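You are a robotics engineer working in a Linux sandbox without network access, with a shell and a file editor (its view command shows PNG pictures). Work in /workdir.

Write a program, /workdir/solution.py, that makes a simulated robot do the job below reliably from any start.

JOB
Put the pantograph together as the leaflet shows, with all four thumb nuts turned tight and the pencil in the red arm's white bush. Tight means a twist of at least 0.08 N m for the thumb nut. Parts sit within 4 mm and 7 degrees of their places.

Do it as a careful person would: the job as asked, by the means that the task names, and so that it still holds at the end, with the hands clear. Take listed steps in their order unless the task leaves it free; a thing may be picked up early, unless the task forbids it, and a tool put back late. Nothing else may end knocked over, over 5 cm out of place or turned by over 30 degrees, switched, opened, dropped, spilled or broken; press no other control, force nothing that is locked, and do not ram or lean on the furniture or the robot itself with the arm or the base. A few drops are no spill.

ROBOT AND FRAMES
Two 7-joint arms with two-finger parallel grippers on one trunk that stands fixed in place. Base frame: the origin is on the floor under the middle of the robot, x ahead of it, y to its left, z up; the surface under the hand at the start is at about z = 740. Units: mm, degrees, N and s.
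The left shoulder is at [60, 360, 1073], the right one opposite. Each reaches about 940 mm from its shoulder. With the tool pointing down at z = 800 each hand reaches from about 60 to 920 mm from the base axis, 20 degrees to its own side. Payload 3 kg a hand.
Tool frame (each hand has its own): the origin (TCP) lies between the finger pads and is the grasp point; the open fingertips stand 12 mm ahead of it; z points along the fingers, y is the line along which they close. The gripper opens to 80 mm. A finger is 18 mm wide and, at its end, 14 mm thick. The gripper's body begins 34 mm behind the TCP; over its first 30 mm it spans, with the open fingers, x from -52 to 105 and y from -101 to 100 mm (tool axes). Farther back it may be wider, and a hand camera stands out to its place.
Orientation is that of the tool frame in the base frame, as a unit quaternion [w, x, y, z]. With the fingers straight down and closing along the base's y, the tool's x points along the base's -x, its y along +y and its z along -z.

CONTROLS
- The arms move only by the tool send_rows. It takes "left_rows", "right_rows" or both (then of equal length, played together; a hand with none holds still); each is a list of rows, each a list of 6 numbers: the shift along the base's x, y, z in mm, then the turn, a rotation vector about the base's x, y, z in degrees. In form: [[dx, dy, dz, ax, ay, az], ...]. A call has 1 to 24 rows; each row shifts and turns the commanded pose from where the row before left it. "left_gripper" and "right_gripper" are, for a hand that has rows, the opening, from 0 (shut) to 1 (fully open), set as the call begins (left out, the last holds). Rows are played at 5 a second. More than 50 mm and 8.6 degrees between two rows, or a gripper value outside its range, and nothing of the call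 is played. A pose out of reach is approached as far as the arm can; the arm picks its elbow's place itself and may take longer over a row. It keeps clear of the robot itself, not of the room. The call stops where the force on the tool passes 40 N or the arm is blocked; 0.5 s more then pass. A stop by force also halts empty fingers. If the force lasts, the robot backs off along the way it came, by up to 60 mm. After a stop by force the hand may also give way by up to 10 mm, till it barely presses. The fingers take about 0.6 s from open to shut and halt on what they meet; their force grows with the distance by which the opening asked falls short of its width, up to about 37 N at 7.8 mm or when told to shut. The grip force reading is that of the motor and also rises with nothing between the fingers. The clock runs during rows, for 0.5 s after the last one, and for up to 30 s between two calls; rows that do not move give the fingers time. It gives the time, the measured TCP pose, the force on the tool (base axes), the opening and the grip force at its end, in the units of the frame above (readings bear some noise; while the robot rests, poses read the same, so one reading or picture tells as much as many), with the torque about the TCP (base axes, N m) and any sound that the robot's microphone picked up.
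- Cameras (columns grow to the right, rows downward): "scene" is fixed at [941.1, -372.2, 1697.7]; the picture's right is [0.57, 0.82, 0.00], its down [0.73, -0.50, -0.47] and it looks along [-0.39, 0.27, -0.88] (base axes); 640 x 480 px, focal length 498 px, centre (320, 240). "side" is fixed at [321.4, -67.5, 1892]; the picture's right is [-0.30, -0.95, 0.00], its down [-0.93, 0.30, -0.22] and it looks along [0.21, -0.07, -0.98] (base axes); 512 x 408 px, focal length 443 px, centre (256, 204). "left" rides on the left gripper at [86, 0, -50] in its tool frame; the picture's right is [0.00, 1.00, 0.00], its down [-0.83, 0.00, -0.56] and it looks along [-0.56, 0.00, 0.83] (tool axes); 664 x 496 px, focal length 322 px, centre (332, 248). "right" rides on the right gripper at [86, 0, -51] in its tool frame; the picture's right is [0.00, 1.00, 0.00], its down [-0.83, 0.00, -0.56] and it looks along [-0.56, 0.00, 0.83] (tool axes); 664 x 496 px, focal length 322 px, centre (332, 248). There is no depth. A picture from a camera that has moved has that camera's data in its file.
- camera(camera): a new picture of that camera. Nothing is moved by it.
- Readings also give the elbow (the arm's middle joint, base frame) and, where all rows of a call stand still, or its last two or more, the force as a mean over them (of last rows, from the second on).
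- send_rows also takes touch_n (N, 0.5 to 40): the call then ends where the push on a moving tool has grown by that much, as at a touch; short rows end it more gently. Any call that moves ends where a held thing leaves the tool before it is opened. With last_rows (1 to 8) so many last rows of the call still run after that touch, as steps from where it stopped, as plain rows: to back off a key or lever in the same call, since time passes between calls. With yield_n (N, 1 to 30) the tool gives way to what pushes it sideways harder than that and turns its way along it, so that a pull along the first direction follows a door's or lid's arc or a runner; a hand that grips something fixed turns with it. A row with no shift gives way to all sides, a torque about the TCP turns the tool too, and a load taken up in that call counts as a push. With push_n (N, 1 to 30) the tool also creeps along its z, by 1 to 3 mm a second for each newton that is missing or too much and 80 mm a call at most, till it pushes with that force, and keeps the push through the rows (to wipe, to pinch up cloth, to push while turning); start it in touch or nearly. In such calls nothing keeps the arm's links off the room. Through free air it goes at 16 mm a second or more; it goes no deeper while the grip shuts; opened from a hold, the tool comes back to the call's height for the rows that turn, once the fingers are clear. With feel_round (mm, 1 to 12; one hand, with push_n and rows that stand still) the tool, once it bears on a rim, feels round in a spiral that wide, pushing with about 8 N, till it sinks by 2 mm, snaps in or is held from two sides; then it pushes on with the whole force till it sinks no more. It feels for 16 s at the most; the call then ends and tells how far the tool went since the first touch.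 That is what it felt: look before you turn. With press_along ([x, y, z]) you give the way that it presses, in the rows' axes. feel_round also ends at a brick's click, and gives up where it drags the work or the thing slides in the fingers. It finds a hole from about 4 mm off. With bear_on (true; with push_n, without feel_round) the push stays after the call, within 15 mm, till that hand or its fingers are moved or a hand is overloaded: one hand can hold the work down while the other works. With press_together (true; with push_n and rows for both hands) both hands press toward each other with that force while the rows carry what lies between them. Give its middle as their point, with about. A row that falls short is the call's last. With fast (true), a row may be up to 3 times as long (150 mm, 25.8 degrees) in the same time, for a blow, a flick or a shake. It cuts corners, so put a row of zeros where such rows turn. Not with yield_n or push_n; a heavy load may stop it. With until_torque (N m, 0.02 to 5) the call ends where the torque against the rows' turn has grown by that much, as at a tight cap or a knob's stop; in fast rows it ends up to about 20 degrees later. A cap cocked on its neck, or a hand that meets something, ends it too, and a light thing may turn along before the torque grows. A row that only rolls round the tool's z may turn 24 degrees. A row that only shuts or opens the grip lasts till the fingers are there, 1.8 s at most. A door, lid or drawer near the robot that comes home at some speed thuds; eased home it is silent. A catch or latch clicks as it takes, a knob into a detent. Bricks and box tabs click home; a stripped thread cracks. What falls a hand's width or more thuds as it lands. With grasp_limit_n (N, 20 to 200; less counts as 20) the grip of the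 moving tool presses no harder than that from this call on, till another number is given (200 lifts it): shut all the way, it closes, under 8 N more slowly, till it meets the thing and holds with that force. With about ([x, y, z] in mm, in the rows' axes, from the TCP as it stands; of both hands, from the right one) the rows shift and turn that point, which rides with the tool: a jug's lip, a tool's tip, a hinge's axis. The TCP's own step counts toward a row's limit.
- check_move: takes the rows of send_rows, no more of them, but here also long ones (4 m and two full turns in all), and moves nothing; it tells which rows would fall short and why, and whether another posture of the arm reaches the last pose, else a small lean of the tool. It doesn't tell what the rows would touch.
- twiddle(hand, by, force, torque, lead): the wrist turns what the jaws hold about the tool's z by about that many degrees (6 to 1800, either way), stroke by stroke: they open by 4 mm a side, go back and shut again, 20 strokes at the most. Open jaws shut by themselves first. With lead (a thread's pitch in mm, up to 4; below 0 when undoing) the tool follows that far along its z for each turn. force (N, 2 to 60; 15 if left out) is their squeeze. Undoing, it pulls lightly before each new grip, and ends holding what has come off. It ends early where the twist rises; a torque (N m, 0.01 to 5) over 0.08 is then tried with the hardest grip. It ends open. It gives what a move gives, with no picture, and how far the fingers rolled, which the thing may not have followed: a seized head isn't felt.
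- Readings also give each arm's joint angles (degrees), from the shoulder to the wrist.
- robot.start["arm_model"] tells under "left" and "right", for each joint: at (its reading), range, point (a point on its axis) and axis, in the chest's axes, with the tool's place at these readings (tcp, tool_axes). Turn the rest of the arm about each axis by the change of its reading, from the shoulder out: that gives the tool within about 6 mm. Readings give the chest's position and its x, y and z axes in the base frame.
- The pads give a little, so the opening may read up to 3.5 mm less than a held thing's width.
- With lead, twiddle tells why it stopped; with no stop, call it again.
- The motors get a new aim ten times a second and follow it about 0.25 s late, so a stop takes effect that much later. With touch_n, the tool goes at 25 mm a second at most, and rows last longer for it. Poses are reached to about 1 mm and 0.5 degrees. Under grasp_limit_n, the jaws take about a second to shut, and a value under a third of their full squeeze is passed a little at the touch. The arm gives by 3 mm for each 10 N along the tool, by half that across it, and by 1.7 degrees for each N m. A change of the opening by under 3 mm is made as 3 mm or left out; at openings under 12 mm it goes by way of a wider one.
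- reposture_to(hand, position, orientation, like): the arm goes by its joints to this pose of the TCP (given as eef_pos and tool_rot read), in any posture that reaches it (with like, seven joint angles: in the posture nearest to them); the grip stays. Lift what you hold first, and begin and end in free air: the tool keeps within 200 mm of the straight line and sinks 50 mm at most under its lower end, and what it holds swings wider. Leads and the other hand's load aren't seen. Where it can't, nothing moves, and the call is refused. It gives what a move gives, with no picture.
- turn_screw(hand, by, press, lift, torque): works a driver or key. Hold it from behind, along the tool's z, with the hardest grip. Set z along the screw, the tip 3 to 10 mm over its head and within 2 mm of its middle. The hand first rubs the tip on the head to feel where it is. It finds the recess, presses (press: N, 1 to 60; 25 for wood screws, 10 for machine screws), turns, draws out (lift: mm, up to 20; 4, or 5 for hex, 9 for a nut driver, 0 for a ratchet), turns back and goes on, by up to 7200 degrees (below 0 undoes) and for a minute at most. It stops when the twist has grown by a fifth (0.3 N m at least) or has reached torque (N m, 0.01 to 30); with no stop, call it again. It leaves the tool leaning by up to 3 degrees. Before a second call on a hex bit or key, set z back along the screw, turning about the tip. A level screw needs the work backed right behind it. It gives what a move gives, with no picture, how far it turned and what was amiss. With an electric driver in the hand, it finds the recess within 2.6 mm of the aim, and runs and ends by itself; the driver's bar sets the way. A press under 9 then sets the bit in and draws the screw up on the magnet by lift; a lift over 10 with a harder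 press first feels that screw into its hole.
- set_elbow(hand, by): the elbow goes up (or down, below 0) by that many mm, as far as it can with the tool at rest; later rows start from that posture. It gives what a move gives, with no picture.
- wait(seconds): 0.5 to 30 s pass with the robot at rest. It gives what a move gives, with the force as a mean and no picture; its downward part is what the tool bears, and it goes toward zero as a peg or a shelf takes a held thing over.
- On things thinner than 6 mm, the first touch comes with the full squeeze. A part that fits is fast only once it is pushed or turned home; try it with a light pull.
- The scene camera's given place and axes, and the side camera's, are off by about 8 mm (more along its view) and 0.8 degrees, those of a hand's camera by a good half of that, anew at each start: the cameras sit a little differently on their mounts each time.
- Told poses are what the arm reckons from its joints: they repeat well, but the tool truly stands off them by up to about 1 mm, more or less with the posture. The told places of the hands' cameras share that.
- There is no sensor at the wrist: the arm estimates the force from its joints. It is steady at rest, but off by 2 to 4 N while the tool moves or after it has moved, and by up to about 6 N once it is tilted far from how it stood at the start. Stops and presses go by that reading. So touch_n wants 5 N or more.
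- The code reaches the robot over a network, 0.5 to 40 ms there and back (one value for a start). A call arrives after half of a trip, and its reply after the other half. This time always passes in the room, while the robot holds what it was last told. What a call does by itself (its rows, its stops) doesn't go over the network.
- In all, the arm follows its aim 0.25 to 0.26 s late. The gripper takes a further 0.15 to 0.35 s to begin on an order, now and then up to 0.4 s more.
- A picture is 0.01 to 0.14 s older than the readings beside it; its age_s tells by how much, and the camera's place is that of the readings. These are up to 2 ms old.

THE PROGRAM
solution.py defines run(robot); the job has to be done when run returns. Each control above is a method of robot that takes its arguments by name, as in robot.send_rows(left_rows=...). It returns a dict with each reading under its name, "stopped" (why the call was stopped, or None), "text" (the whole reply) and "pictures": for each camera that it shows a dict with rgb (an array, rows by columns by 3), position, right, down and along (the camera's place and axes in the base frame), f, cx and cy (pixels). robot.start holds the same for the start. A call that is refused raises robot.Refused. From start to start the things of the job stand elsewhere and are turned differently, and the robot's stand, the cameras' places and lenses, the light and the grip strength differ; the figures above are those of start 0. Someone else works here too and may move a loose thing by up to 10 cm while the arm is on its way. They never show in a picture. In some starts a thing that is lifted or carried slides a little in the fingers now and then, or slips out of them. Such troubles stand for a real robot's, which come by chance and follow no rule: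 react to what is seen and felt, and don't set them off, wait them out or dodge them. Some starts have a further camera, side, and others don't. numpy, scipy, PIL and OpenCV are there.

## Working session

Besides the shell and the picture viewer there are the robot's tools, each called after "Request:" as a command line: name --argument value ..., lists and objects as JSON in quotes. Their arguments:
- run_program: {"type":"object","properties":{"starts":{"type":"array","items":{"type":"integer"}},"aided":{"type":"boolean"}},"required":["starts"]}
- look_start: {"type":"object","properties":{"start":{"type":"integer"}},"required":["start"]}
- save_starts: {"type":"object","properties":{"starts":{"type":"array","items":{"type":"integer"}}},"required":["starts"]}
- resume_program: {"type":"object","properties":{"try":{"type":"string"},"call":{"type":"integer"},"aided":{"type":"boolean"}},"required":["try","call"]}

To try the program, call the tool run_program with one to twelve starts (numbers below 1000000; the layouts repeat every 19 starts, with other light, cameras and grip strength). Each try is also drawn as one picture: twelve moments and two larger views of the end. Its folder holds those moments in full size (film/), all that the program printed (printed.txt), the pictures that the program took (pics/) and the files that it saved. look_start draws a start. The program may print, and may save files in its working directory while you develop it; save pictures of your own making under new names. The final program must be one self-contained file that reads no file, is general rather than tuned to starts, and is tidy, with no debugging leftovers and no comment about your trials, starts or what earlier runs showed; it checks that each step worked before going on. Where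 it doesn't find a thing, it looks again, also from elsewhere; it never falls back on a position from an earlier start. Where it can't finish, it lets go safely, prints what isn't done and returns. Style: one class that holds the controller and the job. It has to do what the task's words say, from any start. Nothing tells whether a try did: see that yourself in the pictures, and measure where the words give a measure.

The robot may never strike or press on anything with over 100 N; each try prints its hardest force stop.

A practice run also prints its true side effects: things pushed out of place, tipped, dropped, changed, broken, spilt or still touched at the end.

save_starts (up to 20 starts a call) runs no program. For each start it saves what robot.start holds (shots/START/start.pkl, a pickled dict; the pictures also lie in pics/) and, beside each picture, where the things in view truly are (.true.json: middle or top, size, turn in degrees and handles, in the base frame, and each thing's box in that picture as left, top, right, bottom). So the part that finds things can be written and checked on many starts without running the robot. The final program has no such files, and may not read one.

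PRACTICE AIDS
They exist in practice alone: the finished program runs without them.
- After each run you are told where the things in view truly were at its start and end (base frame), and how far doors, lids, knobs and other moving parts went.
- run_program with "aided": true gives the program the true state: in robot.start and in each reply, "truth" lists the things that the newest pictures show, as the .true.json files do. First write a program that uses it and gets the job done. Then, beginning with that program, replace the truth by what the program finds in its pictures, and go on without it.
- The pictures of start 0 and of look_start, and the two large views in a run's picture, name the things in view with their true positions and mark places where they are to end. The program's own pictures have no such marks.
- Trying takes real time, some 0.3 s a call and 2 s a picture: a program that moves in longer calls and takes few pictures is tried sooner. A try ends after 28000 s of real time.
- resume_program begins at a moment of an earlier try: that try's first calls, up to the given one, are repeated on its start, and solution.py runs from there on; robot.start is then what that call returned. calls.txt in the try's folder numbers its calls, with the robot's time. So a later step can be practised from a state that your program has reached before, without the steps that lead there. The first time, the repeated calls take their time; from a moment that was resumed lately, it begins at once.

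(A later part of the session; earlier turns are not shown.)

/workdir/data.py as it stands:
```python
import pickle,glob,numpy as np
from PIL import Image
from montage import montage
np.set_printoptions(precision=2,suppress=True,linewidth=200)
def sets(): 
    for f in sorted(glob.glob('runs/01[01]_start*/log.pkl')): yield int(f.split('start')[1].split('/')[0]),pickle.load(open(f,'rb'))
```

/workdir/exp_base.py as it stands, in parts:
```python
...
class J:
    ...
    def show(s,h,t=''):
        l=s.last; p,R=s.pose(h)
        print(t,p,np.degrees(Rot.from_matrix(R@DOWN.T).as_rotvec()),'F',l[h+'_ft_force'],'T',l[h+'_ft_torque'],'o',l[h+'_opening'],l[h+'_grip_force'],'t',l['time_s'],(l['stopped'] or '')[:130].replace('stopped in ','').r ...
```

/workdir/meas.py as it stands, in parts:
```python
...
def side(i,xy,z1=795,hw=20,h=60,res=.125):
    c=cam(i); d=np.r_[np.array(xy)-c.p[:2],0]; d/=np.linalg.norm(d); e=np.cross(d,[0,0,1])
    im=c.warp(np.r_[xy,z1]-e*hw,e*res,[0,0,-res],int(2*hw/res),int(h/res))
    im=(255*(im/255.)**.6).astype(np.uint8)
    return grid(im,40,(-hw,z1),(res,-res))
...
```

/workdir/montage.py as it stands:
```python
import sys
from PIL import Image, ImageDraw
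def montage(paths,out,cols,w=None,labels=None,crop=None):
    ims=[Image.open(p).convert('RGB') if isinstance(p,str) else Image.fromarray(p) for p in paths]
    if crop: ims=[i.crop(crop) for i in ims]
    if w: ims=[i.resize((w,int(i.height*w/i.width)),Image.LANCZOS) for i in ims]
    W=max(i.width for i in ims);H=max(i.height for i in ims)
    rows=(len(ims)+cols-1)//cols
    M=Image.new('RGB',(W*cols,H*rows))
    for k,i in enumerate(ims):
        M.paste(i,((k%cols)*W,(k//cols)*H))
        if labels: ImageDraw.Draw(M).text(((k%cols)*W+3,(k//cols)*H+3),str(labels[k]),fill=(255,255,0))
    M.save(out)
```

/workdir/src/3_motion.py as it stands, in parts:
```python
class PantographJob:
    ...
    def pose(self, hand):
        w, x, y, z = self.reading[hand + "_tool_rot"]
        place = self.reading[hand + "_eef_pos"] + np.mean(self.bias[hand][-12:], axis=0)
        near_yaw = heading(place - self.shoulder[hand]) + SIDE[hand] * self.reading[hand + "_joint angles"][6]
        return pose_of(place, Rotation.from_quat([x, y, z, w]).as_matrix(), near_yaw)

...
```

View /workdir/view/m.png

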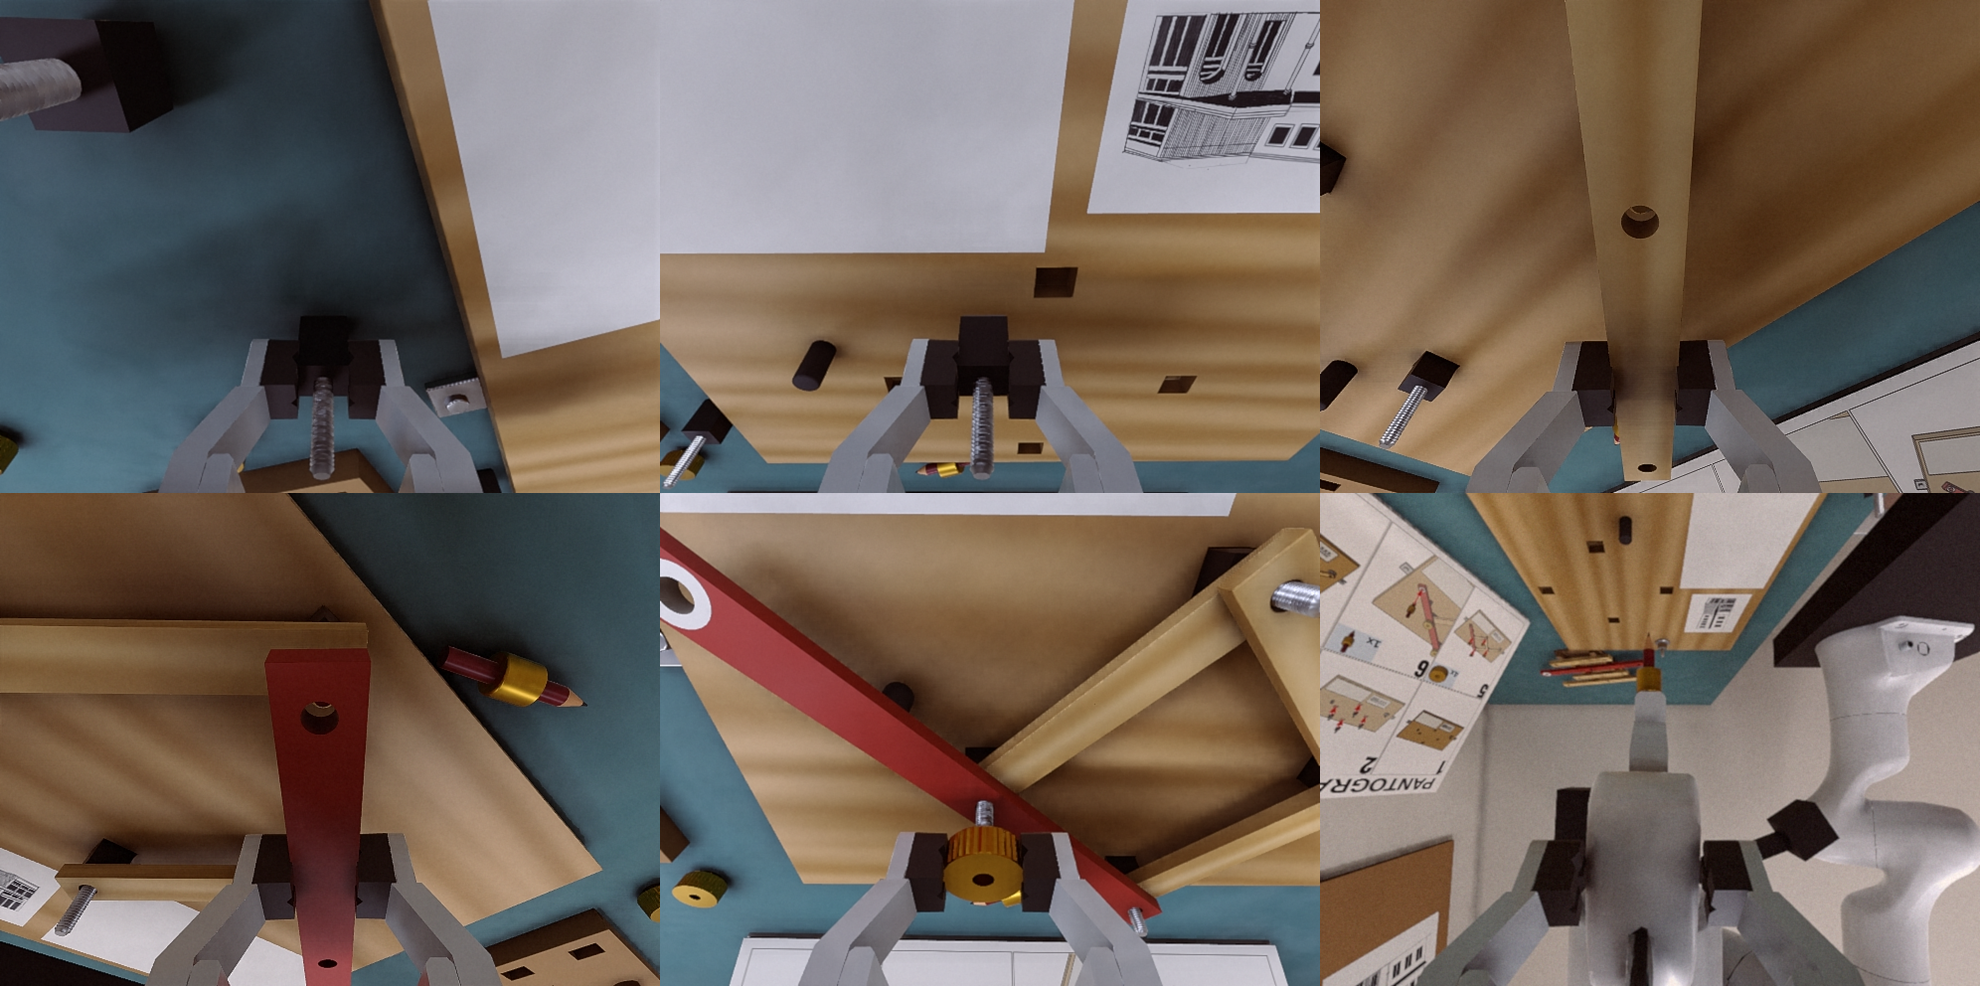

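```bash
cd /workdir
cat > src/1_head.py <<'E'
"""Assembles the pantograph of the leaflet: studs, two layers of arms, thumb nuts, pencil.

Lengths are in mm and angles in degrees. A frame is a 4 x 4 matrix. A tool pose is the
vector [x, y, z, lean about x, lean about y, yaw]; at zero lean and yaw the fingers point
straight down and the hand camera is on the robot's side. A shape is a list of convex
parts, each a colour and its corner points.
"""
from itertools import product
from types import SimpleNamespace

import cv2
import numpy as np
from numpy.linalg import inv, norm
from scipy.ndimage import map_coordinates, maximum_filter
from scipy.optimize import least_squares
from scipy.spatial.transform import Rotation

# The robot.
SIDE = {"left": 1, "right": -1}
OTHER = {"left": "right", "right": "left"}
DOWN = np.diag([-1.0, 1.0, -1.0])
UP = np.array([0.0, 0.0, 1.0])
FULL_OPENING = 80.0
FINGERTIP = 12.0
CAMERA_PLACE = np.array([86.0, 0.0, -50.5])
CAMERA_AXES = Rotation.from_matrix(
    [[0.0, -0.827, -0.562], [1.0, 0.0, 0.0], [0.0, -0.562, 0.827]]).as_matrix()
WRIST_BACK, WRIST_ASIDE, LONGEST_REACH, SHORTEST_REACH = 207.0, 88.0, 708.0, 275.0
HAND_BOXES = [((-24, -102, -100), (24, 102, -34)), ((-53, -19, -81), (-28, 19, -41)),
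              ((64, -22, -84), (107, 22, -46)), ((-62, -98, -160), (62, 98, -108)),
              ((-58, -58, -290), (58, 58, -160))]
FINGER_BOXES = [((-9.5, 0, -8), (9.5, 14.5, 12)), ((-10, 0, -18), (10, 21, -8)),
                ((-11, 0, -34), (11, 27, -18))]

# The table and its colour: the logarithms of red over green and of green over blue.
TABLE_HEIGHT = 740.0
TABLE_TINT = np.array([-0.32, -0.035])
WORK_AREA = ((150.0, -750.0), (1100.0, 750.0))

# The board, in its own frame: origin on top of the nearest pocket, x away from the papers.
BOARD_THICKNESS = 14.0
BOARD_OUTLINE = ((-133.0, -185.0), (167.0, 185.0))
BLANK_PAPER, PICTURE = ((-127.0, -177.9), (-15.9, -5.9)), ((-107.0, 7.4), (-32.9, 112.5))
POCKETS = {"near": (0.0, 0.0), "left": (73.48, 75.0), "far": (146.97, 0.0), "right": (73.48, -75.0)}
PIVOT, BUSH, POST = (0.0, 150.0), (0.0, -150.0), (36.7, -112.5)
POCKET_HALF, POCKET_DEPTH = 8.35, 9.0

# The loose things. Studs, nuts and the pencil stand on their origins; arms lie along x.
BLOCK_HALF, BLOCK_HEIGHT, STUD_HEIGHT, PIN_RADIUS = 8.0, 21.0, 46.0, 3.0
NUT_RADIUS, NUT_HEIGHT, NUT_BORE = 12.4, 14.0, 3.1
LINK, ARM_HALF, ARM_THICKNESS, ARM_END, ARM_BORE = 105.0, 9.0, 7.0, 11.0, 3.4
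ARM_HOLES = {"short arm": (-LINK / 2, LINK / 2), "plain arm": (-LINK, 0.0, LINK), "red arm": (-LINK, 0.0, LINK)}
PENCIL_LENGTH, PENCIL_RADIUS, PENCIL_CONE, COLLAR_RADIUS, COLLAR = 60.0, 3.8, 11.0, 8.0, (24.0, 40.0)
HOLDER_HALF, HOLDER_HEIGHT = (47.0, 72.0), 12.0
REST_HALF, REST_HEIGHT = (45.0, 88.0), 15.0
LEAFLET_HALF, LEAFLET_LENGTH, LEAFLET_SLOPE = 210.0, 297.0, 62.0


# ---------------------------------------------------------------------- geometry

def turn(vector):
    """Rotation matrix of a rotation vector."""
    return Rotation.from_rotvec(np.radians(vector)).as_matrix()


def turn_z(angle):
    return turn([0.0, 0.0, angle])


def heading(vector):
    return float(np.degrees(np.arctan2(vector[1], vector[0])))


def wrap(angle, period=360.0):
    return (angle + period / 2) % period - period / 2


def unit(vector):
    return np.asarray(vector, float) / np.maximum(norm(vector, axis=-1, keepdims=True), 1e-9)


def ramp(value, zero, one):
    return np.clip((value - zero) / (one - zero), 0, 1)


def frame(origin=(0.0, 0.0, 0.0), axes=np.eye(3)):
    matrix = np.eye(4)
    matrix[:3, :3], matrix[:3, 3] = axes, origin
    return matrix


def carry(place, points):
    """Takes points from a frame's coordinates to those of its parent."""
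    return np.asarray(points, float) @ place[:3, :3].T + place[:3, 3]


def nudged(place, step, axes=np.eye(3)):
    """Shifts a frame and turns it about its origin; the step is given along the axes."""
    return frame(place[:3, 3] + axes @ step[:3], turn(axes @ step[3:]) @ place[:3, :3])


def pose_at(point, yaw=0.0, lean=(0.0, 0.0)):
    return np.array([*point, *lean, yaw], float)


def axes_of(pose):
    return turn([pose[3], pose[4], 0.0]) @ turn_z(pose[5]) @ DOWN


def frame_of(pose):
    return frame(pose[:3], axes_of(pose))


def pose_of(tool, near_yaw):
    axis = np.cross(-UP, tool[:3, 2])
    lean = unit(axis)[:2] * np.degrees(np.arctan2(norm(axis), -tool[2, 2]))
    yaw = heading(-turn([*lean, 0.0]).T @ tool[:3, 0])
    return pose_at(tool[:3, 3], near_yaw + wrap(yaw - near_yaw), lean)


def shifted(pose, shift):
    return pose + np.r_[shift, 0.0, 0.0, 0.0]


def brick(low, high):
    return np.array(list(product(*zip(low, high))), float)


def sheet(low, high, z):
    return np.array([[low[0], low[1], z], [high[0], low[1], z], [high[0], high[1], z], [low[0], high[1], z]], float)


def disc(radius, z, at=(0.0, 0.0)):
    angles = np.radians(np.arange(0, 360, 12))
    return np.c_[at[0] + radius * np.cos(angles), at[1] + radius * np.sin(angles), np.full(len(angles), z)]


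def rod(radius, low, high, at=(0.0, 0.0)):
    return np.vstack([disc(radius, low, at), disc(radius, high, at)])


def box_surface(low, high, spacing):
    ticks = [np.linspace(a, b, int(np.ceil((b - a) / spacing)) + 1) for a, b in zip(low, high)]
    points = np.stack(np.meshgrid(*ticks), -1).reshape(-1, 3)
    return points[(np.isclose(points, low) | np.isclose(points, high)).any(1)]


def solid(place, points):
    """The box that holds these points of a frame."""
    low, high = np.min(points, axis=0), np.max(points, axis=0)
    return SimpleNamespace(centre=carry(place, (low + high) / 2), axes=place[:3, :3], half=(high - low) / 2,
                           corners=carry(place, brick(low, high)))


def distance_to(box, points):
    beyond = np.abs((points - box.centre) @ box.axes) - box.half
    return norm(np.maximum(beyond, 0), axis=-1) + np.minimum(beyond.max(-1), 0)


def arm_shape(kind, colour):
    holes = ARM_HOLES[kind]
    top = sheet((holes[0] - ARM_END, -ARM_HALF), (holes[-1] + ARM_END, ARM_HALF), ARM_THICKNESS)
    bores = [(None, disc(ARM_BORE, ARM_THICKNESS, (x, 0))) for x in holes]
    if kind == "red arm":
        bores[-1] = ("white", disc(8.2, ARM_THICKNESS, (LINK, 0)))
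    return [(colour, top)] + bores


HAND_POINTS = np.vstack([box_surface(low, high, 12 if high[2] > -100 else 25) for low, high in HAND_BOXES])
FINGER_POINTS = np.vstack([box_surface(low, high, 4) for low, high in FINGER_BOXES])
FINGER_OUTLINE = np.vstack([brick(*FINGER_BOXES[0]), brick((-12, 5, -45), (12, 45, -28))])
SHAPES = {
    "stud": [("black", brick((-BLOCK_HALF, -BLOCK_HALF, 0), (BLOCK_HALF, BLOCK_HALF, BLOCK_HEIGHT))),
             ("grey", np.vstack([rod(PIN_RADIUS, BLOCK_HEIGHT, STUD_HEIGHT - 1), disc(2.0, STUD_HEIGHT)]))],
    "nut": [("brass", rod(NUT_RADIUS, 0, NUT_HEIGHT)), (None, disc(NUT_RADIUS, NUT_HEIGHT)),
            (None, disc(NUT_BORE, NUT_HEIGHT))],
    "pencil": [(None, np.vstack([disc(0.4, 0), disc(PENCIL_RADIUS, PENCIL_CONE)])),
               ("red", rod(PENCIL_RADIUS, PENCIL_CONE, COLLAR[0])), ("brass", rod(COLLAR_RADIUS, *COLLAR)),
               ("red", rod(PENCIL_RADIUS, COLLAR[1], PENCIL_LENGTH))],
    "short arm": arm_shape("short arm", "pale"),
    "plain arm": arm_shape("plain arm", "pale"),
    "red arm": arm_shape("red arm", "red"),
    "board": [("wood", sheet(*BOARD_OUTLINE, 0)), ("white", sheet(*BLANK_PAPER, 0.5)), ("white", sheet(*PICTURE, 0.5))]
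    + [(None, sheet(np.subtract(at, POCKET_HALF), np.add(at, POCKET_HALF), 0)) for at in POCKETS.values()],
    "holder": [("wood", sheet(np.negative(HOLDER_HALF), HOLDER_HALF, HOLDER_HEIGHT))],
    "rest": [("wood", sheet(np.negative(REST_HALF), REST_HALF, REST_HEIGHT))],
    "leaflet": [("white", sheet((0, -LEAFLET_HALF), (LEAFLET_LENGTH, LEAFLET_HALF), 0))],
}
E
cat > src/2_vision.py <<'E'


# ---------------------------------------------------------------------- pictures

def table_tint(pictures):
    """The colour cast of a camera, from the table's colour in its pictures."""
    logs = np.log(np.vstack([cv2.blur(rgb, (5, 5))[::6, ::6].reshape(-1, 3) for rgb in pictures]) + 4.0)
    tints = -np.diff(logs, axis=1)[logs[:, 1] > np.log(40)]
    warm, yellow = np.median(tints[tints[:, 0] < np.percentile(tints[:, 0], 5) + 0.1], axis=0) - TABLE_TINT
    return np.exp([warm, 0.0, -yellow])


def feature_maps(rgb):
    """How much each pixel has of each colour, and its edge as a vector of twice its angle."""
    logs = np.log(cv2.GaussianBlur(rgb, (0, 0), 0.8) + 4)
    warm, yellow, light = logs[..., 0] - logs[..., 1], logs[..., 1] - logs[..., 2], np.exp(logs[..., 0])
    grey = ramp(warm, -0.2, -0.1) * ramp(warm, 0.45, 0.3) * ramp(yellow, 0.25, 0.15)
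    wood = ramp(yellow, 0.18, 0.3) * ramp(yellow, 0.95, 0.75) * ramp(warm, 0.0, 0.08) * ramp(warm, 0.7, 0.55)
    dx, dy = (cv2.Sobel(logs, -1, *order, scale=1 / 8) for order in ((1, 0), (0, 1)))
    strength = (dx ** 2 + dy ** 2).sum(-1) + 0.006
    return {"table": ramp(warm, -0.1, -0.22), "grey": grey, "wood": wood,
            "black": grey * ramp(light, 90, 60),
            "white": grey * ramp(warm, 0.2, 0.12) * ramp(light, 80, 120),
            "pale": wood * ramp(warm - 0.6 * yellow, 0.1, 0.02),
            "brass": ramp(yellow, 0.7, 0.95) * ramp(warm, 0.8, 0.6),
            "red": ramp(warm, 0.5, 0.8) * ramp(yellow, 0.6, 0.4),
            "cos": (dx ** 2 - dy ** 2).sum(-1) / strength, "sin": 2 * (dx * dy).sum(-1) / strength}


def make_view(rgb, camera, focal, centre, seen):
    """A picture with its camera's frame; seen marks the pixels that may be used."""
    rgb = rgb.astype(np.float32)
    return SimpleNamespace(rgb=rgb, camera=camera, focal=focal, centre=np.array(centre), seen=seen,
                           maps=feature_maps(rgb))


def altered(record, **changes):
    return SimpleNamespace(**{**vars(record), **changes})


def project(view, points):
    """Pixels of points; those behind the camera land far outside the picture."""
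    local = (points - view.camera[:3, 3]) @ view.camera[:3, :3]
    return view.focal * local[..., :2] / np.maximum(local[..., 2:], 1.0) + view.centre


def lift(view, pixels, point, normal=UP):
    """The points of a plane that these pixels show."""
    slopes = (pixels - view.centre) / view.focal
    rays = np.concatenate([slopes, np.ones_like(slopes[..., :1])], -1) @ view.camera[:3, :3].T
    return view.camera[:3, 3] + rays * ((point - view.camera[:3, 3]) @ normal / (rays @ normal))[..., None]


def sample(image, pixels):
    return map_coordinates(image, [pixels[..., 1], pixels[..., 0]], order=1, output=np.float32)


def hiding(view, bodies, margin=2):
    """The view without what these convex bodies cover."""
    seen = view.seen.copy()
    for corners in bodies:
        dense = np.linspace(corners[:, None], corners[None], 6).reshape(-1, 3) if len(corners) <= 8 else corners
        ahead = dense[(dense - view.camera[:3, 3]) @ view.camera[:3, 2] > 8]
        if len(ahead) > 2:
            hull = cv2.convexHull(np.round(project(view, ahead)).astype(np.int32))
            cv2.fillConvexPoly(seen, hull, 0)
            cv2.polylines(seen, [hull], True, 0, 2 * margin + 1)
    return altered(view, seen=seen)


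def from_above(views, level, step):
    """The work area at one height, put together from several views as if seen from far above."""
    (left, top), (right, bottom) = WORK_AREA
    grid = np.stack(np.broadcast_arrays(np.arange(left, right, step), np.arange(bottom, top, -step)[:, None], level), -1)
    total, count = 0.0, 0.0
    for view in views:
        pixels = project(view, grid).astype(np.float32)
        weight = cv2.remap(view.seen, pixels, None, cv2.INTER_NEAREST)[..., None].astype(np.float32)
        total = total + weight * cv2.remap(view.rgb, pixels, None, cv2.INTER_LINEAR, borderMode=cv2.BORDER_REPLICATE)
        count = count + weight
    camera = frame([left, bottom, level + 1e6], np.diag([1.0, -1.0, -1.0]))
    return make_view(total / np.maximum(count, 1), camera, 1e6 / step, (0, 0),
                     cv2.erode((count[..., 0] > 0).astype(np.uint8), np.ones((5, 5))))


def outline(view, shape, place, spacing=2.0):
    """Points along the rims of a shape's parts, with pixels and outward normals, less those it hides itself."""
    rims = []
    for colour, corners in shape:
        hull = None
        if np.ptp(corners[:, 2]) > 0:
            hull = project(view, carry(place, corners)).astype(np.float32)
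            order = cv2.convexHull(hull, returnPoints=False)[:, 0]
            corners, hull = corners[order], hull[order]
        loop = np.vstack([corners, corners[:1]])
        lengths = np.r_[0, np.cumsum(norm(np.diff(loop, axis=0), axis=1))]
        count = int(np.clip(lengths[-1] / spacing, 12, 300))
        stations = (np.arange(count) + 0.5) * lengths[-1] / count
        points, ahead = (np.stack([np.interp(s, lengths, c) for c in loop.T], -1) for s in (stations, stations + 0.05))
        middle = corners.mean(0)
        pixels, ahead, inner = project(view, carry(place, [points, ahead, points + 0.01 * (middle - points)]))
        normals = unit(ahead - pixels) @ [[0, 1], [-1, 0]]
        normals *= np.sign(((pixels - inner) * normals).sum(1, keepdims=True))
        rims.append(SimpleNamespace(colour=colour, points=points, pixels=pixels, normals=normals, hull=hull,
                                    depth=norm(carry(place, middle) - view.camera[:3, 3])))
    for rim, other in product(rims, rims):
        if rim.hull is not None and other.hull is not None and other.depth < rim.depth:
            sides = np.roll(other.hull, -1, axis=0) - other.hull
            offsets = rim.pixels[:, None] - other.hull
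            crossing = sides[:, 0] * offsets[..., 1] - sides[:, 1] * offsets[..., 0]
            keep = (crossing.min(1) < 0) & (crossing.max(1) > 0)
            rim.points, rim.pixels, rim.normals = rim.points[keep], rim.pixels[keep], rim.normals[keep]
    return rims


def response(view, rims, reach, gap=2.0):
    """How well the rims match colours and edges, for each shift of up to reach pixels (columns, rows)."""
    reach = np.broadcast_to(reach, 2)
    scores, total = np.zeros(2 * reach[::-1] + 1, np.float32), 0.0
    size = np.array(view.seen.shape[::-1])
    for rim in rims:
        near = ((rim.pixels >= 0) & (rim.pixels < size)).all(1)
        pixels, (nx, ny) = rim.pixels[near], rim.normals[near].T
        share = np.full(len(pixels), 1 / np.sqrt(max(len(pixels), 1)))
        total += share.sum()
        marks = [("cos", pixels, share * (nx ** 2 - ny ** 2)), ("sin", pixels, share * 2 * nx * ny)]
        if rim.colour:
            marks += [(rim.colour, pixels + side * gap * rim.normals[near], -side * share) for side in (-1, 1)]
        for name, spots, weights in marks if len(pixels) else []:
            spots = np.round(spots).astype(int)
            low, high = spots.min(0) - reach, spots.max(0) + reach + 1
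            start, end = np.clip(low, 0, size), np.clip(high, 0, size)
            inside = np.s_[start[1]:end[1], start[0]:end[0]]
            window = np.pad(view.maps[name][inside] * view.seen[inside], np.c_[start - low, high - end][::-1])
            kernel = np.zeros(np.ptp(spots, axis=0)[::-1] + 1, np.float32)
            np.add.at(kernel, tuple((spots - spots.min(0)).T[::-1]), weights / (2 if rim.colour else 1))
            scores += cv2.matchTemplate(window, kernel, cv2.TM_CCORR)
    return scores / max(total, 1.0)


def slid(view, shape, place, shift, normal=UP):
    """The frame moved in a plane so that the shape's picture shifts by so many pixels."""
    middle = carry(place, shape[0][1].mean(0))
    return frame(lift(view, project(view, middle) + shift, middle, normal) - middle) @ place


def align(view, shape, places, reach, normal=UP):
    """The score and frame of the best match of a shape near any of these frames."""
    matches = []
    for place in places:
        scores = response(view, outline(view, shape, place), reach)
        _, score, _, spot = cv2.minMaxLoc(cv2.GaussianBlur(scores, (3, 3), 0))
        matches.append((score, slid(view, shape, place, np.subtract(spot, reach), normal)))
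    return max(matches, key=lambda match: match[0])


def spot_flat(above, shape, level, yaws, count=1):
    """The scores and frames of the best matches of a flat shape in a view from above."""
    reach = np.array(above.seen.shape[::-1]) // 2
    places = [frame(lift(above, reach, level * UP), turn_z(yaw)) for yaw in yaws]
    scores = np.array([response(above, outline(above, shape, place, 5.0), reach, 1.5) for place in places])
    best = scores.max(0)
    rows, columns = np.nonzero(best == maximum_filter(best, 9))
    top = np.argsort(-best[rows, columns])[:count]
    return [(best[row, column], slid(above, shape, places[scores[:, row, column].argmax()], (column, row) - reach))
            for row, column in zip(rows[top], columns[top])]


def edge_matches(view, shape, place, reach):
    """The rim points that have an edge within reach pixels, those edges' pixels and the normals."""
    rims = outline(view, shape, place, 1.5)
    points, pixels, normals = (np.vstack([getattr(rim, name) for rim in rims]) for name in ("points", "pixels", "normals"))
    steps = np.arange(-reach - 1.25, reach + 1.3, 0.5)
    lines = pixels[:, None] + steps[:, None] * normals[:, None]
    usable = sample(view.seen, lines).min(1) > 0.99
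    points, pixels, normals, lines = points[usable], pixels[usable], normals[usable], lines[usable]
    beside = (normals @ [[0, 1], [-1, 0]])[:, None]
    profile = np.stack([sum(sample(view.rgb[..., channel], lines + k * beside) for k in (-1, 0, 1)) / 3
                        for channel in range(3)], -1)
    slope, offsets = norm(profile[:, 3:] - profile[:, :-3], axis=-1), steps[3:] - 0.75
    peaks = (slope[:, 1:-1] >= slope[:, :-2]) & (slope[:, 1:-1] > slope[:, 2:]) & (slope[:, 1:-1] > 7)
    best = (peaks * slope[:, 1:-1] / (1 + (offsets[1:-1] / reach) ** 2)).argmax(1) + 1
    before, at, after = (slope[np.arange(len(best)), best + k] for k in (-1, 0, 1))
    offset = offsets[best] + 0.25 * (before - after) / np.minimum(before - 2 * at + after, -1e-6)
    found = peaks.any(1)
    return points[found], (pixels + offset[:, None] * normals)[found], normals[found]


def misfit(view, place, matches):
    points, pixels, normals = matches
    return ((project(view, carry(place, points)) - pixels) * normals).sum(1)


def softened(errors, scale):
    """Errors reshaped so that outliers count little in a least squares fit."""
    return np.sign(errors) * scale * np.sqrt(np.log1p((errors / scale) ** 2))


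def refine(views, shape, start, give, axes=np.eye(3), reaches=(4, 2.5, 1.5)):
    """Fits a shape's frame to the edges; give is how far it may be off in each shift and turn."""
    step, give = np.zeros(6), np.array(give, float)
    for reach in reaches:
        matches = [edge_matches(view, shape, nudged(start, step, axes), reach) for view in views]

        def errors(step):
            place = nudged(start, step, axes)
            return np.concatenate([softened(misfit(view, place, found), reach / 3)
                                   for view, found in zip(views, matches)] + [step / give])

        step = least_squares(errors, step, x_scale=give, max_nfev=8, ftol=1e-4).x
    return nudged(start, step, axes)
E
cat > dev.py <<'E'
import sys,time
from data import *
from PIL import Image
for f in ('1_head','2_vision'): exec(open('/workdir/src/%s.py'%f).read())
def told(pic): return frame(pic['position'],Rotation.from_matrix(np.transpose([pic['right'],pic['down'],pic['along']])).as_matrix())
def view_of(l,tint=np.ones(3),mount=np.zeros(6)):
    pic=l['pic']; cam=told(pic); tool=cam@inv(frame(CAMERA_PLACE,CAMERA_AXES))
    v=make_view(pic['rgb']/tint,cam@nudged(np.eye(4),mount),pic['f'],(pic['cx']-.5,pic['cy']-.5),np.ones(pic['rgb'].shape[:2],np.uint8))
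    f=FINGER_OUTLINE+[0,l['read'][l['hand']+'_opening']/2,0]
    v=hiding(v,[carry(tool,f),carry(tool,f*[1,-1,1])],3); v.tool=tool; v.told=cam; v.hand=l['hand']; return v
COL=dict(table=(0,110,110),brass=(255,220,0),red=(255,0,0),wood=(130,70,30),pale=(60,120,40),white=(200,200,200),black=(30,30,200),grey=(55,55,55))
def paint(v): return np.clip(sum(v.maps[k][...,None]*np.array(c) for k,c in COL.items())*(.4+.6*v.seen[...,None]),0,255).astype(np.uint8)
def draw(v,items,k=2,im=None):
    if im is None: im=cv2.resize(np.clip(v.rgb*(.5+.5*v.seen[...,None])*1.25,0,255).astype(np.uint8),None,fx=k,fy=k,interpolation=cv2.INTER_CUBIC)
    for it in items:
        for r in outline(v,SHAPES[it[0]] if isinstance(it[0],str) else it[0],it[1]):
            for p in r.pixels:
                if abs(p).max()<3000: cv2.circle(im,tuple(np.round(((p+.5)*k-.5)*16).astype(int).tolist()),8,it[2] if len(it)>2 else (0,255,0),-1,cv2.LINE_AA,4)
    return im
def crop(v,im,P,r,k=2):
    c=((project(v,np.array(P,float))+.5)*k).astype(int); im=np.pad(im,((600,600),(600,600),(0,0))); c=np.clip(c,-200,1500)+600
    return im[c[1]-r:c[1]+r,c[0]-r:c[0]+r]
def tints(D): return {h:table_tint([l['pic']['rgb'] for l in D['log'] if l['hand']==h and l['tag']=='survey']) for h in SIDE}
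E
cat > /tmp/a.py <<'E'
import sys; sys.path.insert(0,'/workdir')
from dev import *
S=dict(sets()); ims=[]
for s,D in S.items(): print(s,{h:np.log(t) for h,t in tints(D).items()})
for s,i in ((34,2),(20,4),(27,2),(27,19),(34,9),(32,20)):
    l=S[s]['log'][i]; v=view_of(l,tints(S[s])[l['hand']]); ims+=[draw(v,[],1),paint(v)]
montage(ims,'view/m.png',4,498)
E
python /tmp/a.py
```

```text
21 {'left': array([ 0.06,  0.  , -0.06]), 'right': array([ 0.03,  0.  , -0.04])}
27 {'left': array([-0.  ,  0.  ,  0.01]), 'right': array([-0.03,  0.  ,  0.03])}
19 {'left': array([-0.  ,  0.  ,  0.01]), 'right': array([0.01, 0.  , 0.01])}
20 {'left': array([ 0.1 ,  0.  , -0.07]), 'right': array([ 0.04,  0.  , -0.05])}
22 {'left': array([0.08, 0.  , 0.01]), 'right': array([0.05, 0.  , 0.  ])}
23 {'left': array([ 0.09,  0.  , -0.04]), 'right': array([-0.02,  0.  ,  0.03])}
24 {'left': array([ 0.04,  0.  , -0.08]), 'right': array([ 0.05,  0.  , -0.09])}
25 {'left': array([0.01, 0.  , 0.02]), 'right': array([0.02, 0.  , 0.02])}
30 {'left': array([ 0.05,  0.  , -0.01]), 'right': array([ 0.,  0., -0.])}
32 {'left': array([ 0.01,  0.  , -0.1 ]), 'right': array([ 0.03,  0.  , -0.07])}
34 {'left': array([-0.04,  0.  ,  0.07]), 'right': array([-0.02,  0.  ,  0.05])}
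36 {'left': array([ 0.01,  0.  , -0.01]), 'right': array([-0.03,  0.  ,  0.  ])}
```

View /workdir/view/m.png

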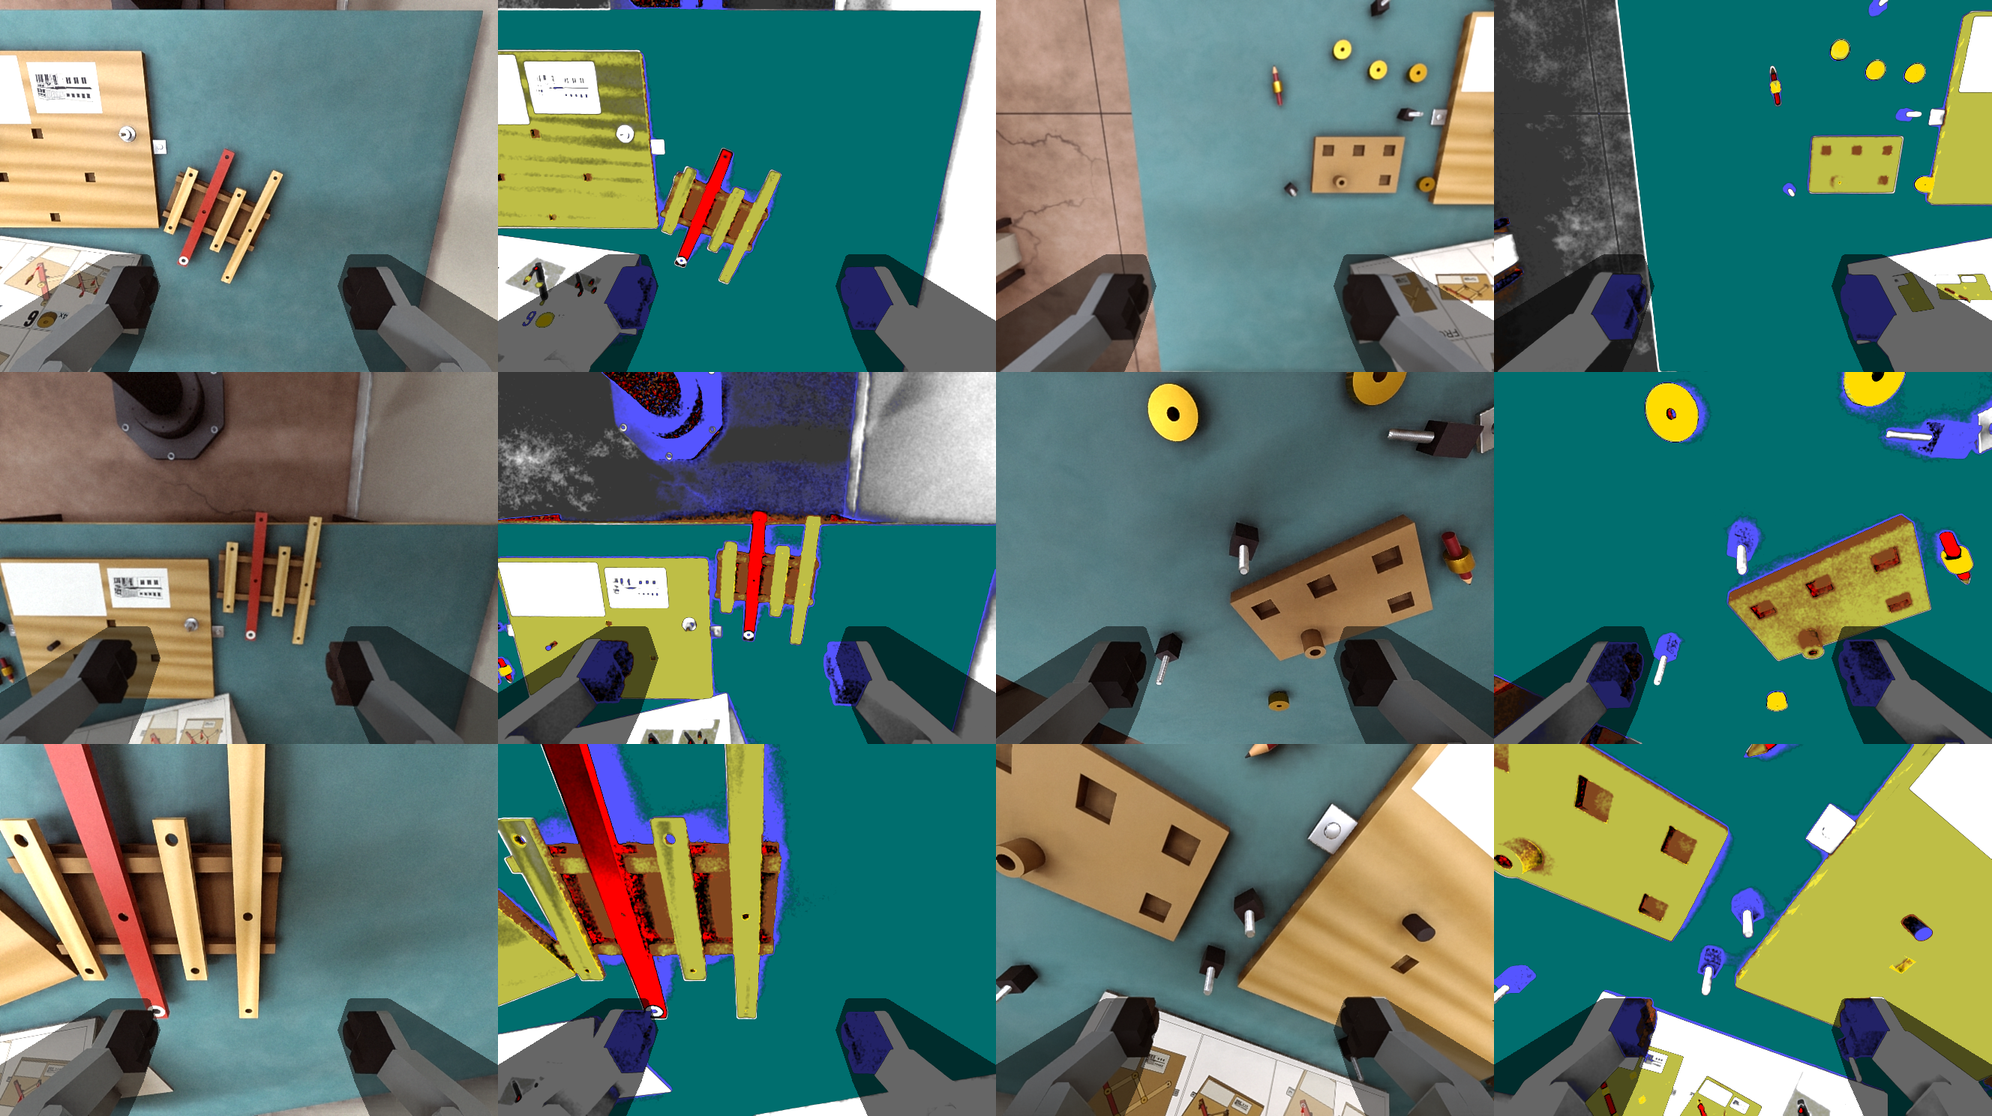

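```bash
cd /workdir && cat > /tmp/a.py <<'E'
import sys; sys.path.insert(0,'/workdir')
from dev import *
S=dict(sets()); ims=[]
for s,D in S.items():
    t=tints(D); B=[];Sh=[];N=[];P=[]
    for l in D['log']:
        if l['tag']!='close' or l['hand']!='right': continue
        v=view_of(l,t['right']); im=cv2.GaussianBlur(v.rgb,(0,0),1.5); th=l['thing']; c=np.array(th['centre']); d=unit([*(v.camera[:2,3]-c[:2]),0])
        g=lambda P:im[tuple(np.clip(project(v,P).astype(int)[::-1],0,495))]
        if th['name']=='joint stud' and th['tilt']<5:
            B.append(g(np.r_[c[:2],752]+d*8)); Sh.append(g(np.r_[c[:2],740]+d*16)); P.append(g(np.r_[c[:2],778]))
        if th['name']=='thumb nut': N.append(g(np.r_[c[:2],746]+d*12))
    print(s,'block',np.round(B).astype(int).tolist()[:3],'shadow',np.round(Sh).astype(int).tolist()[:3],'nutside',np.round(N).astype(int).tolist()[:2])
E
python /tmp/a.py
```

```text
21 block [[18, 13, 12], [19, 17, 17], [9, 7, 6]] shadow [[63, 83, 87], [60, 78, 81], [48, 65, 67]] nutside [[46, 52, 53], [54, 65, 68]]
27 block [[18, 12, 12], [17, 13, 14], [13, 8, 8]] shadow [[40, 52, 53], [44, 62, 65], [48, 61, 64]] nutside [[29, 29, 20], [16, 14, 10]]
19 block [[19, 13, 12], [25, 19, 18], [23, 17, 16]] shadow [[61, 79, 81], [59, 80, 83], [66, 87, 91]] nutside [[50, 49, 23], [49, 39, 8]]
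20 block [[21, 15, 15], [21, 15, 14], [24, 18, 17]] shadow [[53, 72, 73], [68, 92, 95], [68, 92, 94]] nutside [[48, 60, 62], [48, 56, 56]]
22 block [[15, 10, 9], [19, 13, 13]] shadow [[46, 60, 62], [48, 62, 65]] nutside [[30, 21, 4], [31, 25, 5]]
23 block [[14, 9, 9], [18, 13, 12], [17, 12, 11]] shadow [[43, 54, 55], [59, 81, 83], [65, 88, 91]] nutside [[35, 44, 46], [33, 38, 40]]
24 block [[22, 17, 15], [20, 14, 12], [21, 15, 14]] shadow [[60, 84, 87], [60, 76, 76], [64, 88, 90]] nutside [[38, 33, 12], [37, 41, 37]]
25 block [[9, 3, 3], [20, 15, 16], [17, 11, 11]] shadow [[109, 76, 39], [61, 80, 84], [54, 75, 78]] nutside [[28, 25, 11], [42, 44, 36]]
30 block [[11, 9, 9], [17, 13, 12], [16, 10, 11]] shadow [[50, 65, 67], [61, 84, 88], [51, 68, 70]] nutside [[37, 47, 49], [36, 41, 41]]
32 block [[34, 25, 24], [23, 17, 17], [22, 14, 13]] shadow [[52, 70, 71], [53, 74, 77], [44, 56, 55]] nutside [[58, 44, 7], [53, 42, 11]]
34 block [[23, 19, 20], [16, 13, 13], [11, 7, 8]] shadow [[61, 83, 87], [52, 68, 71], [49, 66, 68]] nutside [[32, 33, 23], [25, 25, 26]]
36 block [[9, 6, 6], [14, 10, 10], [10, 7, 6]] shadow [[50, 64, 66], [60, 83, 87], [46, 59, 60]] nutside [[39, 50, 53], [37, 46, 49]]
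```

```bash
cd /workdir && python - <<'E'
import re
p='src/2_vision.py'; s=open(p).read()
s=s.replace('''"black": grey * ramp(light, 90, 60),''','''"black": ramp(warm, -0.02, 0.1) * ramp(warm, 0.75, 0.55) * ramp(yellow, 0.3, 0.18) * ramp(light, 110, 75),''')
a=s.index('def response('); b=s.index('def slid(')
s=s[:a]+'''def response(view, rims, reach, gap=2.0):
    """How well the rims match colours and edges, for each shift of up to reach pixels (columns, rows)."""
    reach, size = np.broadcast_to(reach, 2), np.array(view.seen.shape[::-1])
    marks, total = {}, 0.0
    for rim in rims:
        shown = ((rim.pixels >= 0) & (rim.pixels < size)).all(1)
        pixels, normals = rim.pixels[shown], rim.normals[shown]
        if len(pixels):
            total += np.sqrt(len(pixels))
            share = np.ones(len(pixels)) / np.sqrt(len(pixels)) / (2 if rim.colour else 1)
            marks.setdefault("cos", []).append(np.c_[pixels, share * (2 * normals[:, 0] ** 2 - 1)])
            marks.setdefault("sin", []).append(np.c_[pixels, share * 2 * normals.prod(1)])
            for side in (-1, 1) if rim.colour else ():
                marks.setdefault(rim.colour, []).append(np.c_[pixels + side * gap * normals, -side * share])
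    scores = np.zeros(2 * reach[::-1] + 1, np.float32)
    for name, rows in marks.items():
        spots, weights = np.round(np.vstack(rows)[:, :2]).astype(int), np.vstack(rows)[:, 2]
        kernel = np.zeros(np.ptp(spots, axis=0)[::-1] + 1, np.float32)
        np.add.at(kernel, tuple((spots - spots.min(0)).T[::-1]), weights / total)
        low, high = spots.min(0) - reach, spots.max(0) + reach + 1
        start, end = np.maximum(low, 0), np.minimum(high, size)
        inside = np.s_[start[1]:end[1], start[0]:end[0]]
        window = np.pad(view.maps[name][inside] * view.seen[inside], np.c_[start - low, high - end][::-1])
        scores += cv2.matchTemplate(window, kernel, cv2.TM_CCORR)
    return scores


'''+s[b:]
s+='''

def calibrate(views, board, mount):
    """Fits the board's frame and a hand camera's true place on its mount to views from several sides."""
    shape, give = SHAPES["board"], np.array([20, 20, 5, 0.05, 0.05, 5, 8, 8, 8, 1, 1, 1])
    sightings = [refine([view], shape, align(view, shape, [board], 25)[1], (3, 3, 3, 0.7, 0.7, 0.7)) for view in views]
    matches = [edge_matches(view, shape, place, 2) for view, place in zip(views, sightings)]

    def posed(step):
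        return [altered(view, camera=view.told @ nudged(np.eye(4), step[6:])) for view in views], nudged(board, step[:6])

    def errors(step, scale):
        posed_views, place = posed(step)
        return np.concatenate([softened(misfit(view, place, found), scale)
                               for view, found in zip(posed_views, matches)] + [step / give])

    step = np.r_[np.zeros(6), mount]
    for scale in (5.0, 1.0, 0.5):
        step = least_squares(errors, step, x_scale=give, args=(scale,), max_nfev=15, ftol=1e-4).x
        posed_views, place = posed(step)
        matches = [edge_matches(view, shape, place, 2.5) for view in posed_views]
    return place, step[6:], np.median(np.abs(errors(step, 5.0)))


def table_top(view, margin=0):
    """The pixels within the table's outline, by so many pixels at least."""
    bare = cv2.erode((view.maps["table"] * view.seen > 0.5).astype(np.uint8), np.ones((5, 5)))
    top = np.zeros_like(bare)
    if bare.any():
        cv2.fillConvexPoly(top, cv2.convexHull(cv2.findNonZero(bare)), 1)
    return cv2.erode(top, np.ones((2 * margin + 1, 2 * margin + 1)))


def blobs(view, colour):
    """The middles and radii, in pixels, of the patches of a colour."""
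    patch = cv2.morphologyEx((view.maps[colour] * view.seen > 0.5).astype(np.uint8), cv2.MORPH_OPEN, np.ones((2, 2)))
    patch = cv2.morphologyEx(patch, cv2.MORPH_CLOSE, np.ones((3, 3)))
    cv2.drawContours(patch, cv2.findContours(patch, cv2.RETR_EXTERNAL, cv2.CHAIN_APPROX_SIMPLE)[0], -1, 1, cv2.FILLED)
    depth = cv2.GaussianBlur(cv2.distanceTransform(patch, cv2.DIST_L2, 5), (0, 0), 1.0)
    found = []
    for row, column in sorted(zip(*np.nonzero((depth > 1.5) & (depth == maximum_filter(depth, 7)))), key=lambda at: -depth[at]):
        if all(norm(spot - (column, row)) > 1.3 * radius for spot, radius in found):
            found.append((np.array([column, row], float), depth[row, column]))
    return found
'''
open(p,'w').write(s)
p='src/1_head.py'; s=open(p).read()
s=s.replace('''    "nut": [("brass", rod(NUT_RADIUS, 0, NUT_HEIGHT)), (None, disc(NUT_RADIUS, NUT_HEIGHT)),
            (None, disc(NUT_BORE, NUT_HEIGHT))],''','''    "nut": [("brass", disc(NUT_RADIUS, NUT_HEIGHT)), (None, disc(NUT_BORE, NUT_HEIGHT))],''')
s=s.replace('''    "rest": [("wood", sheet(np.negative(REST_HALF), REST_HALF, REST_HEIGHT))],\n''','')
open(p,'w').write(s)
E
cat > t2.py <<'E'
from dev import *
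S=dict(sets()); OUT={}
for s,D in S.items():
    t0=time.time(); t=tints(D); V=[view_of(l,t[l['hand']]) for l in D['log']]
    sv=[v for v,l in zip(V,D['log']) if l['tag']=='survey']; t1=time.time()
    above=from_above(sv,754,2.5)
    (sc,B),(sc2,_)=spot_flat(above,SHAPES['board'],754,range(-20,21,2),2); t2=time.time()
    print(s,'board %.2f %.2f'%(sc,sc2),B[:3,3]-D['T'],'%.1f'%heading(B[:3,0]),'t %.1f %.1f'%(t1-t0,t2-t1))
    M={};BB={}
    for h in SIDE:
        bv=[v for v,l in zip(V,D['log']) if l['tag']=='board' and l['hand']==h]; t2=time.time()
        b,m,e=calibrate(bv,B,np.zeros(6)); M[h]=m; BB[h]=b
        print('   ',h,len(bv),b[:3,3]-D['T'],'%.2f'%heading(b[:3,0]),m,'err %.2f t %.1f'%(e,time.time()-t2))
    OUT[s]=(t,M,BB)
pickle.dump(OUT,open('cal.pkl','wb'))
E
python t2.py
```

```text
21 board 0.65 0.30 [9.5 0.  0. ] 0.0 t 1.3 0.6
    left 4 [ 0.3   0.37 -0.2 ] 0.51 [-4.78 -6.15  0.35  0.21  0.88  0.29] err 0.16 t 0.5
    right 4 [0.06 0.4  0.36] 0.14 [-1.38 -1.33 -4.86  0.27 -0.16 -0.14] err 0.10 t 0.5
27 board 0.71 0.34 [ 2.  -7.5  0. ] 0.0 t 1.4 0.5
    left 4 [-1.28 -0.95  0.25] -0.01 [ 7.65 -1.12  0.44  0.24 -0.28 -0.36] err 0.20 t 0.5
    right 4 [ 0.02 -0.53 -0.56] -0.05 [ 1.67 -0.25  3.81  0.24 -0.29  0.57] err 0.11 t 0.4
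19 board 0.61 0.24 [9.5 0.  0. ] 0.0 t 0.8 0.5
    left 4 [ 0.8   0.36 -0.13] 0.06 [-0.98 -4.09  2.02  0.57 -0.03  0.22] err 0.21 t 0.6
    right 4 [0.35 0.32 0.17] 1.07 [-2.03  1.96 -3.48 -0.    0.55 -0.99] err 0.19 t 0.4
20 board 0.75 0.36 [2.  7.5 0. ] 0.0 t 0.7 0.6
    left 4 [ 0.63 -0.41 -0.4 ] 0.03 [-5.02  0.87  1.44  0.46 -0.14 -0.18] err 0.08 t 0.5
    right 4 [ 0.61  0.96 -0.78] 0.12 [ 0.13 -2.83  4.14 -0.02 -0.2  -0.2 ] err 0.15 t 0.5
22 board 0.74 0.21 [-0.5 -2.5  0. ] 0.0 t 0.6 0.5
    left 4 [0.07 1.17 0.01] -0.21 [ 5.55  2.88 -0.58  0.11 -0.18  0.36] err 0.09 t 0.4
    right 4 [-0.45 -1.31 -0.09] 0.20 [-4.22  0.05  2.33 -0.2   0.05 -0.04] err 0.11 t 0.4
23 board 0.63 0.23 [-3.  0.  0.] 0.0 t 0.6 0.4
    left 4 [-1.16 -0.23  0.29] 0.37 [ 2.55  3.07  6.15  0.16 -0.35 -0.5 ] err 0.11 t 0.5
    right 4 [ 0.02 -1.06 -0.15] 0.33 [-1.64 -3.21  3.12  0.02  0.31 -0.53] err 0.10 t 0.5
24 board 0.55 0.21 [-3.  -2.5  0. ] 0.0 t 0.7 0.4
    left 4 [ 0.65 -0.63 -0.34] 0.11 [-0.47  2.94  8.91  0.05  0.22 -0.09] err 0.12 t 0.3
    right 4 [ 0.16 -0.88  0.4 ] 1.23 [-1.53 -3.21 10.87 -0.32  0.45 -1.06] err 0.34 t 0.4
25 board 0.72 0.23 [-0.5 -2.5  0. ] 0.0 t 0.6 0.4
    left 4 [ 0.65 -0.63 -0.14] -0.01 [ 1.09  2.18  1.35  0.21 -0.07  0.03] err 0.12 t 0.3
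    right 4 [ 0.3   0.72 -0.01] 0.21 [ 2.88  0.77 -4.03 -0.01  0.36 -0.42] err 0.13 t 0.4
30 board 0.70 0.21 [2. 0. 0.] 0.0 t 0.7 0.6
    left 4 [-0.53  1.63 -0.68] -0.20 [ 3.87  1.23  3.33  0.25 -0.36  0.4 ] err 0.15 t 0.5
    right 4 [ 0.06 -0.29 -0.44] -0.10 [-2.11 -2.21 -4.78 -0.12 -0.49 -0.32] err 0.19 t 0.4
32 board 0.72 0.28 [-5.5  0.   0. ] 0.0 t 0.8 0.6
    left 4 [-0.32  1.08 -0.14] -0.12 [-0.67  4.45  1.57  0.28  0.31 -0.27] err 0.21 t 0.5
    right 4 [-0.04 -0.24  0.16] 0.11 [-1.96  3.51 -3.85 -0.04 -0.11  0.02] err 0.11 t 0.5
34 board 0.67 0.31 [-0.5  2.5  0. ] 0.0 t 0.8 0.5
    left 4 [-0.23  0.87  0.35] 0.03 [-0.58 -1.49 -1.57 -0.32 -0.06 -0.24] err 0.13 t 0.5
    right 4 [-2.26 -0.65  0.84] 1.63 [-3.38  1.19  1.07  1.26  0.02 -1.44] err 0.50 t 0.5
36 board 0.72 0.30 [-3.   2.5  0. ] 0.0 t 0.8 0.5
    left 4 [ 1.61 -0.34  0.  ] 0.14 [-3.77  1.13 -0.49 -0.65  0.14  0.25] err 0.15 t 0.4
    right 4 [0.3  0.55 0.38] -0.05 [ 4.21 -3.01  1.27 -0.18 -0.12 -0.29] err 0.14 t 0.5
```

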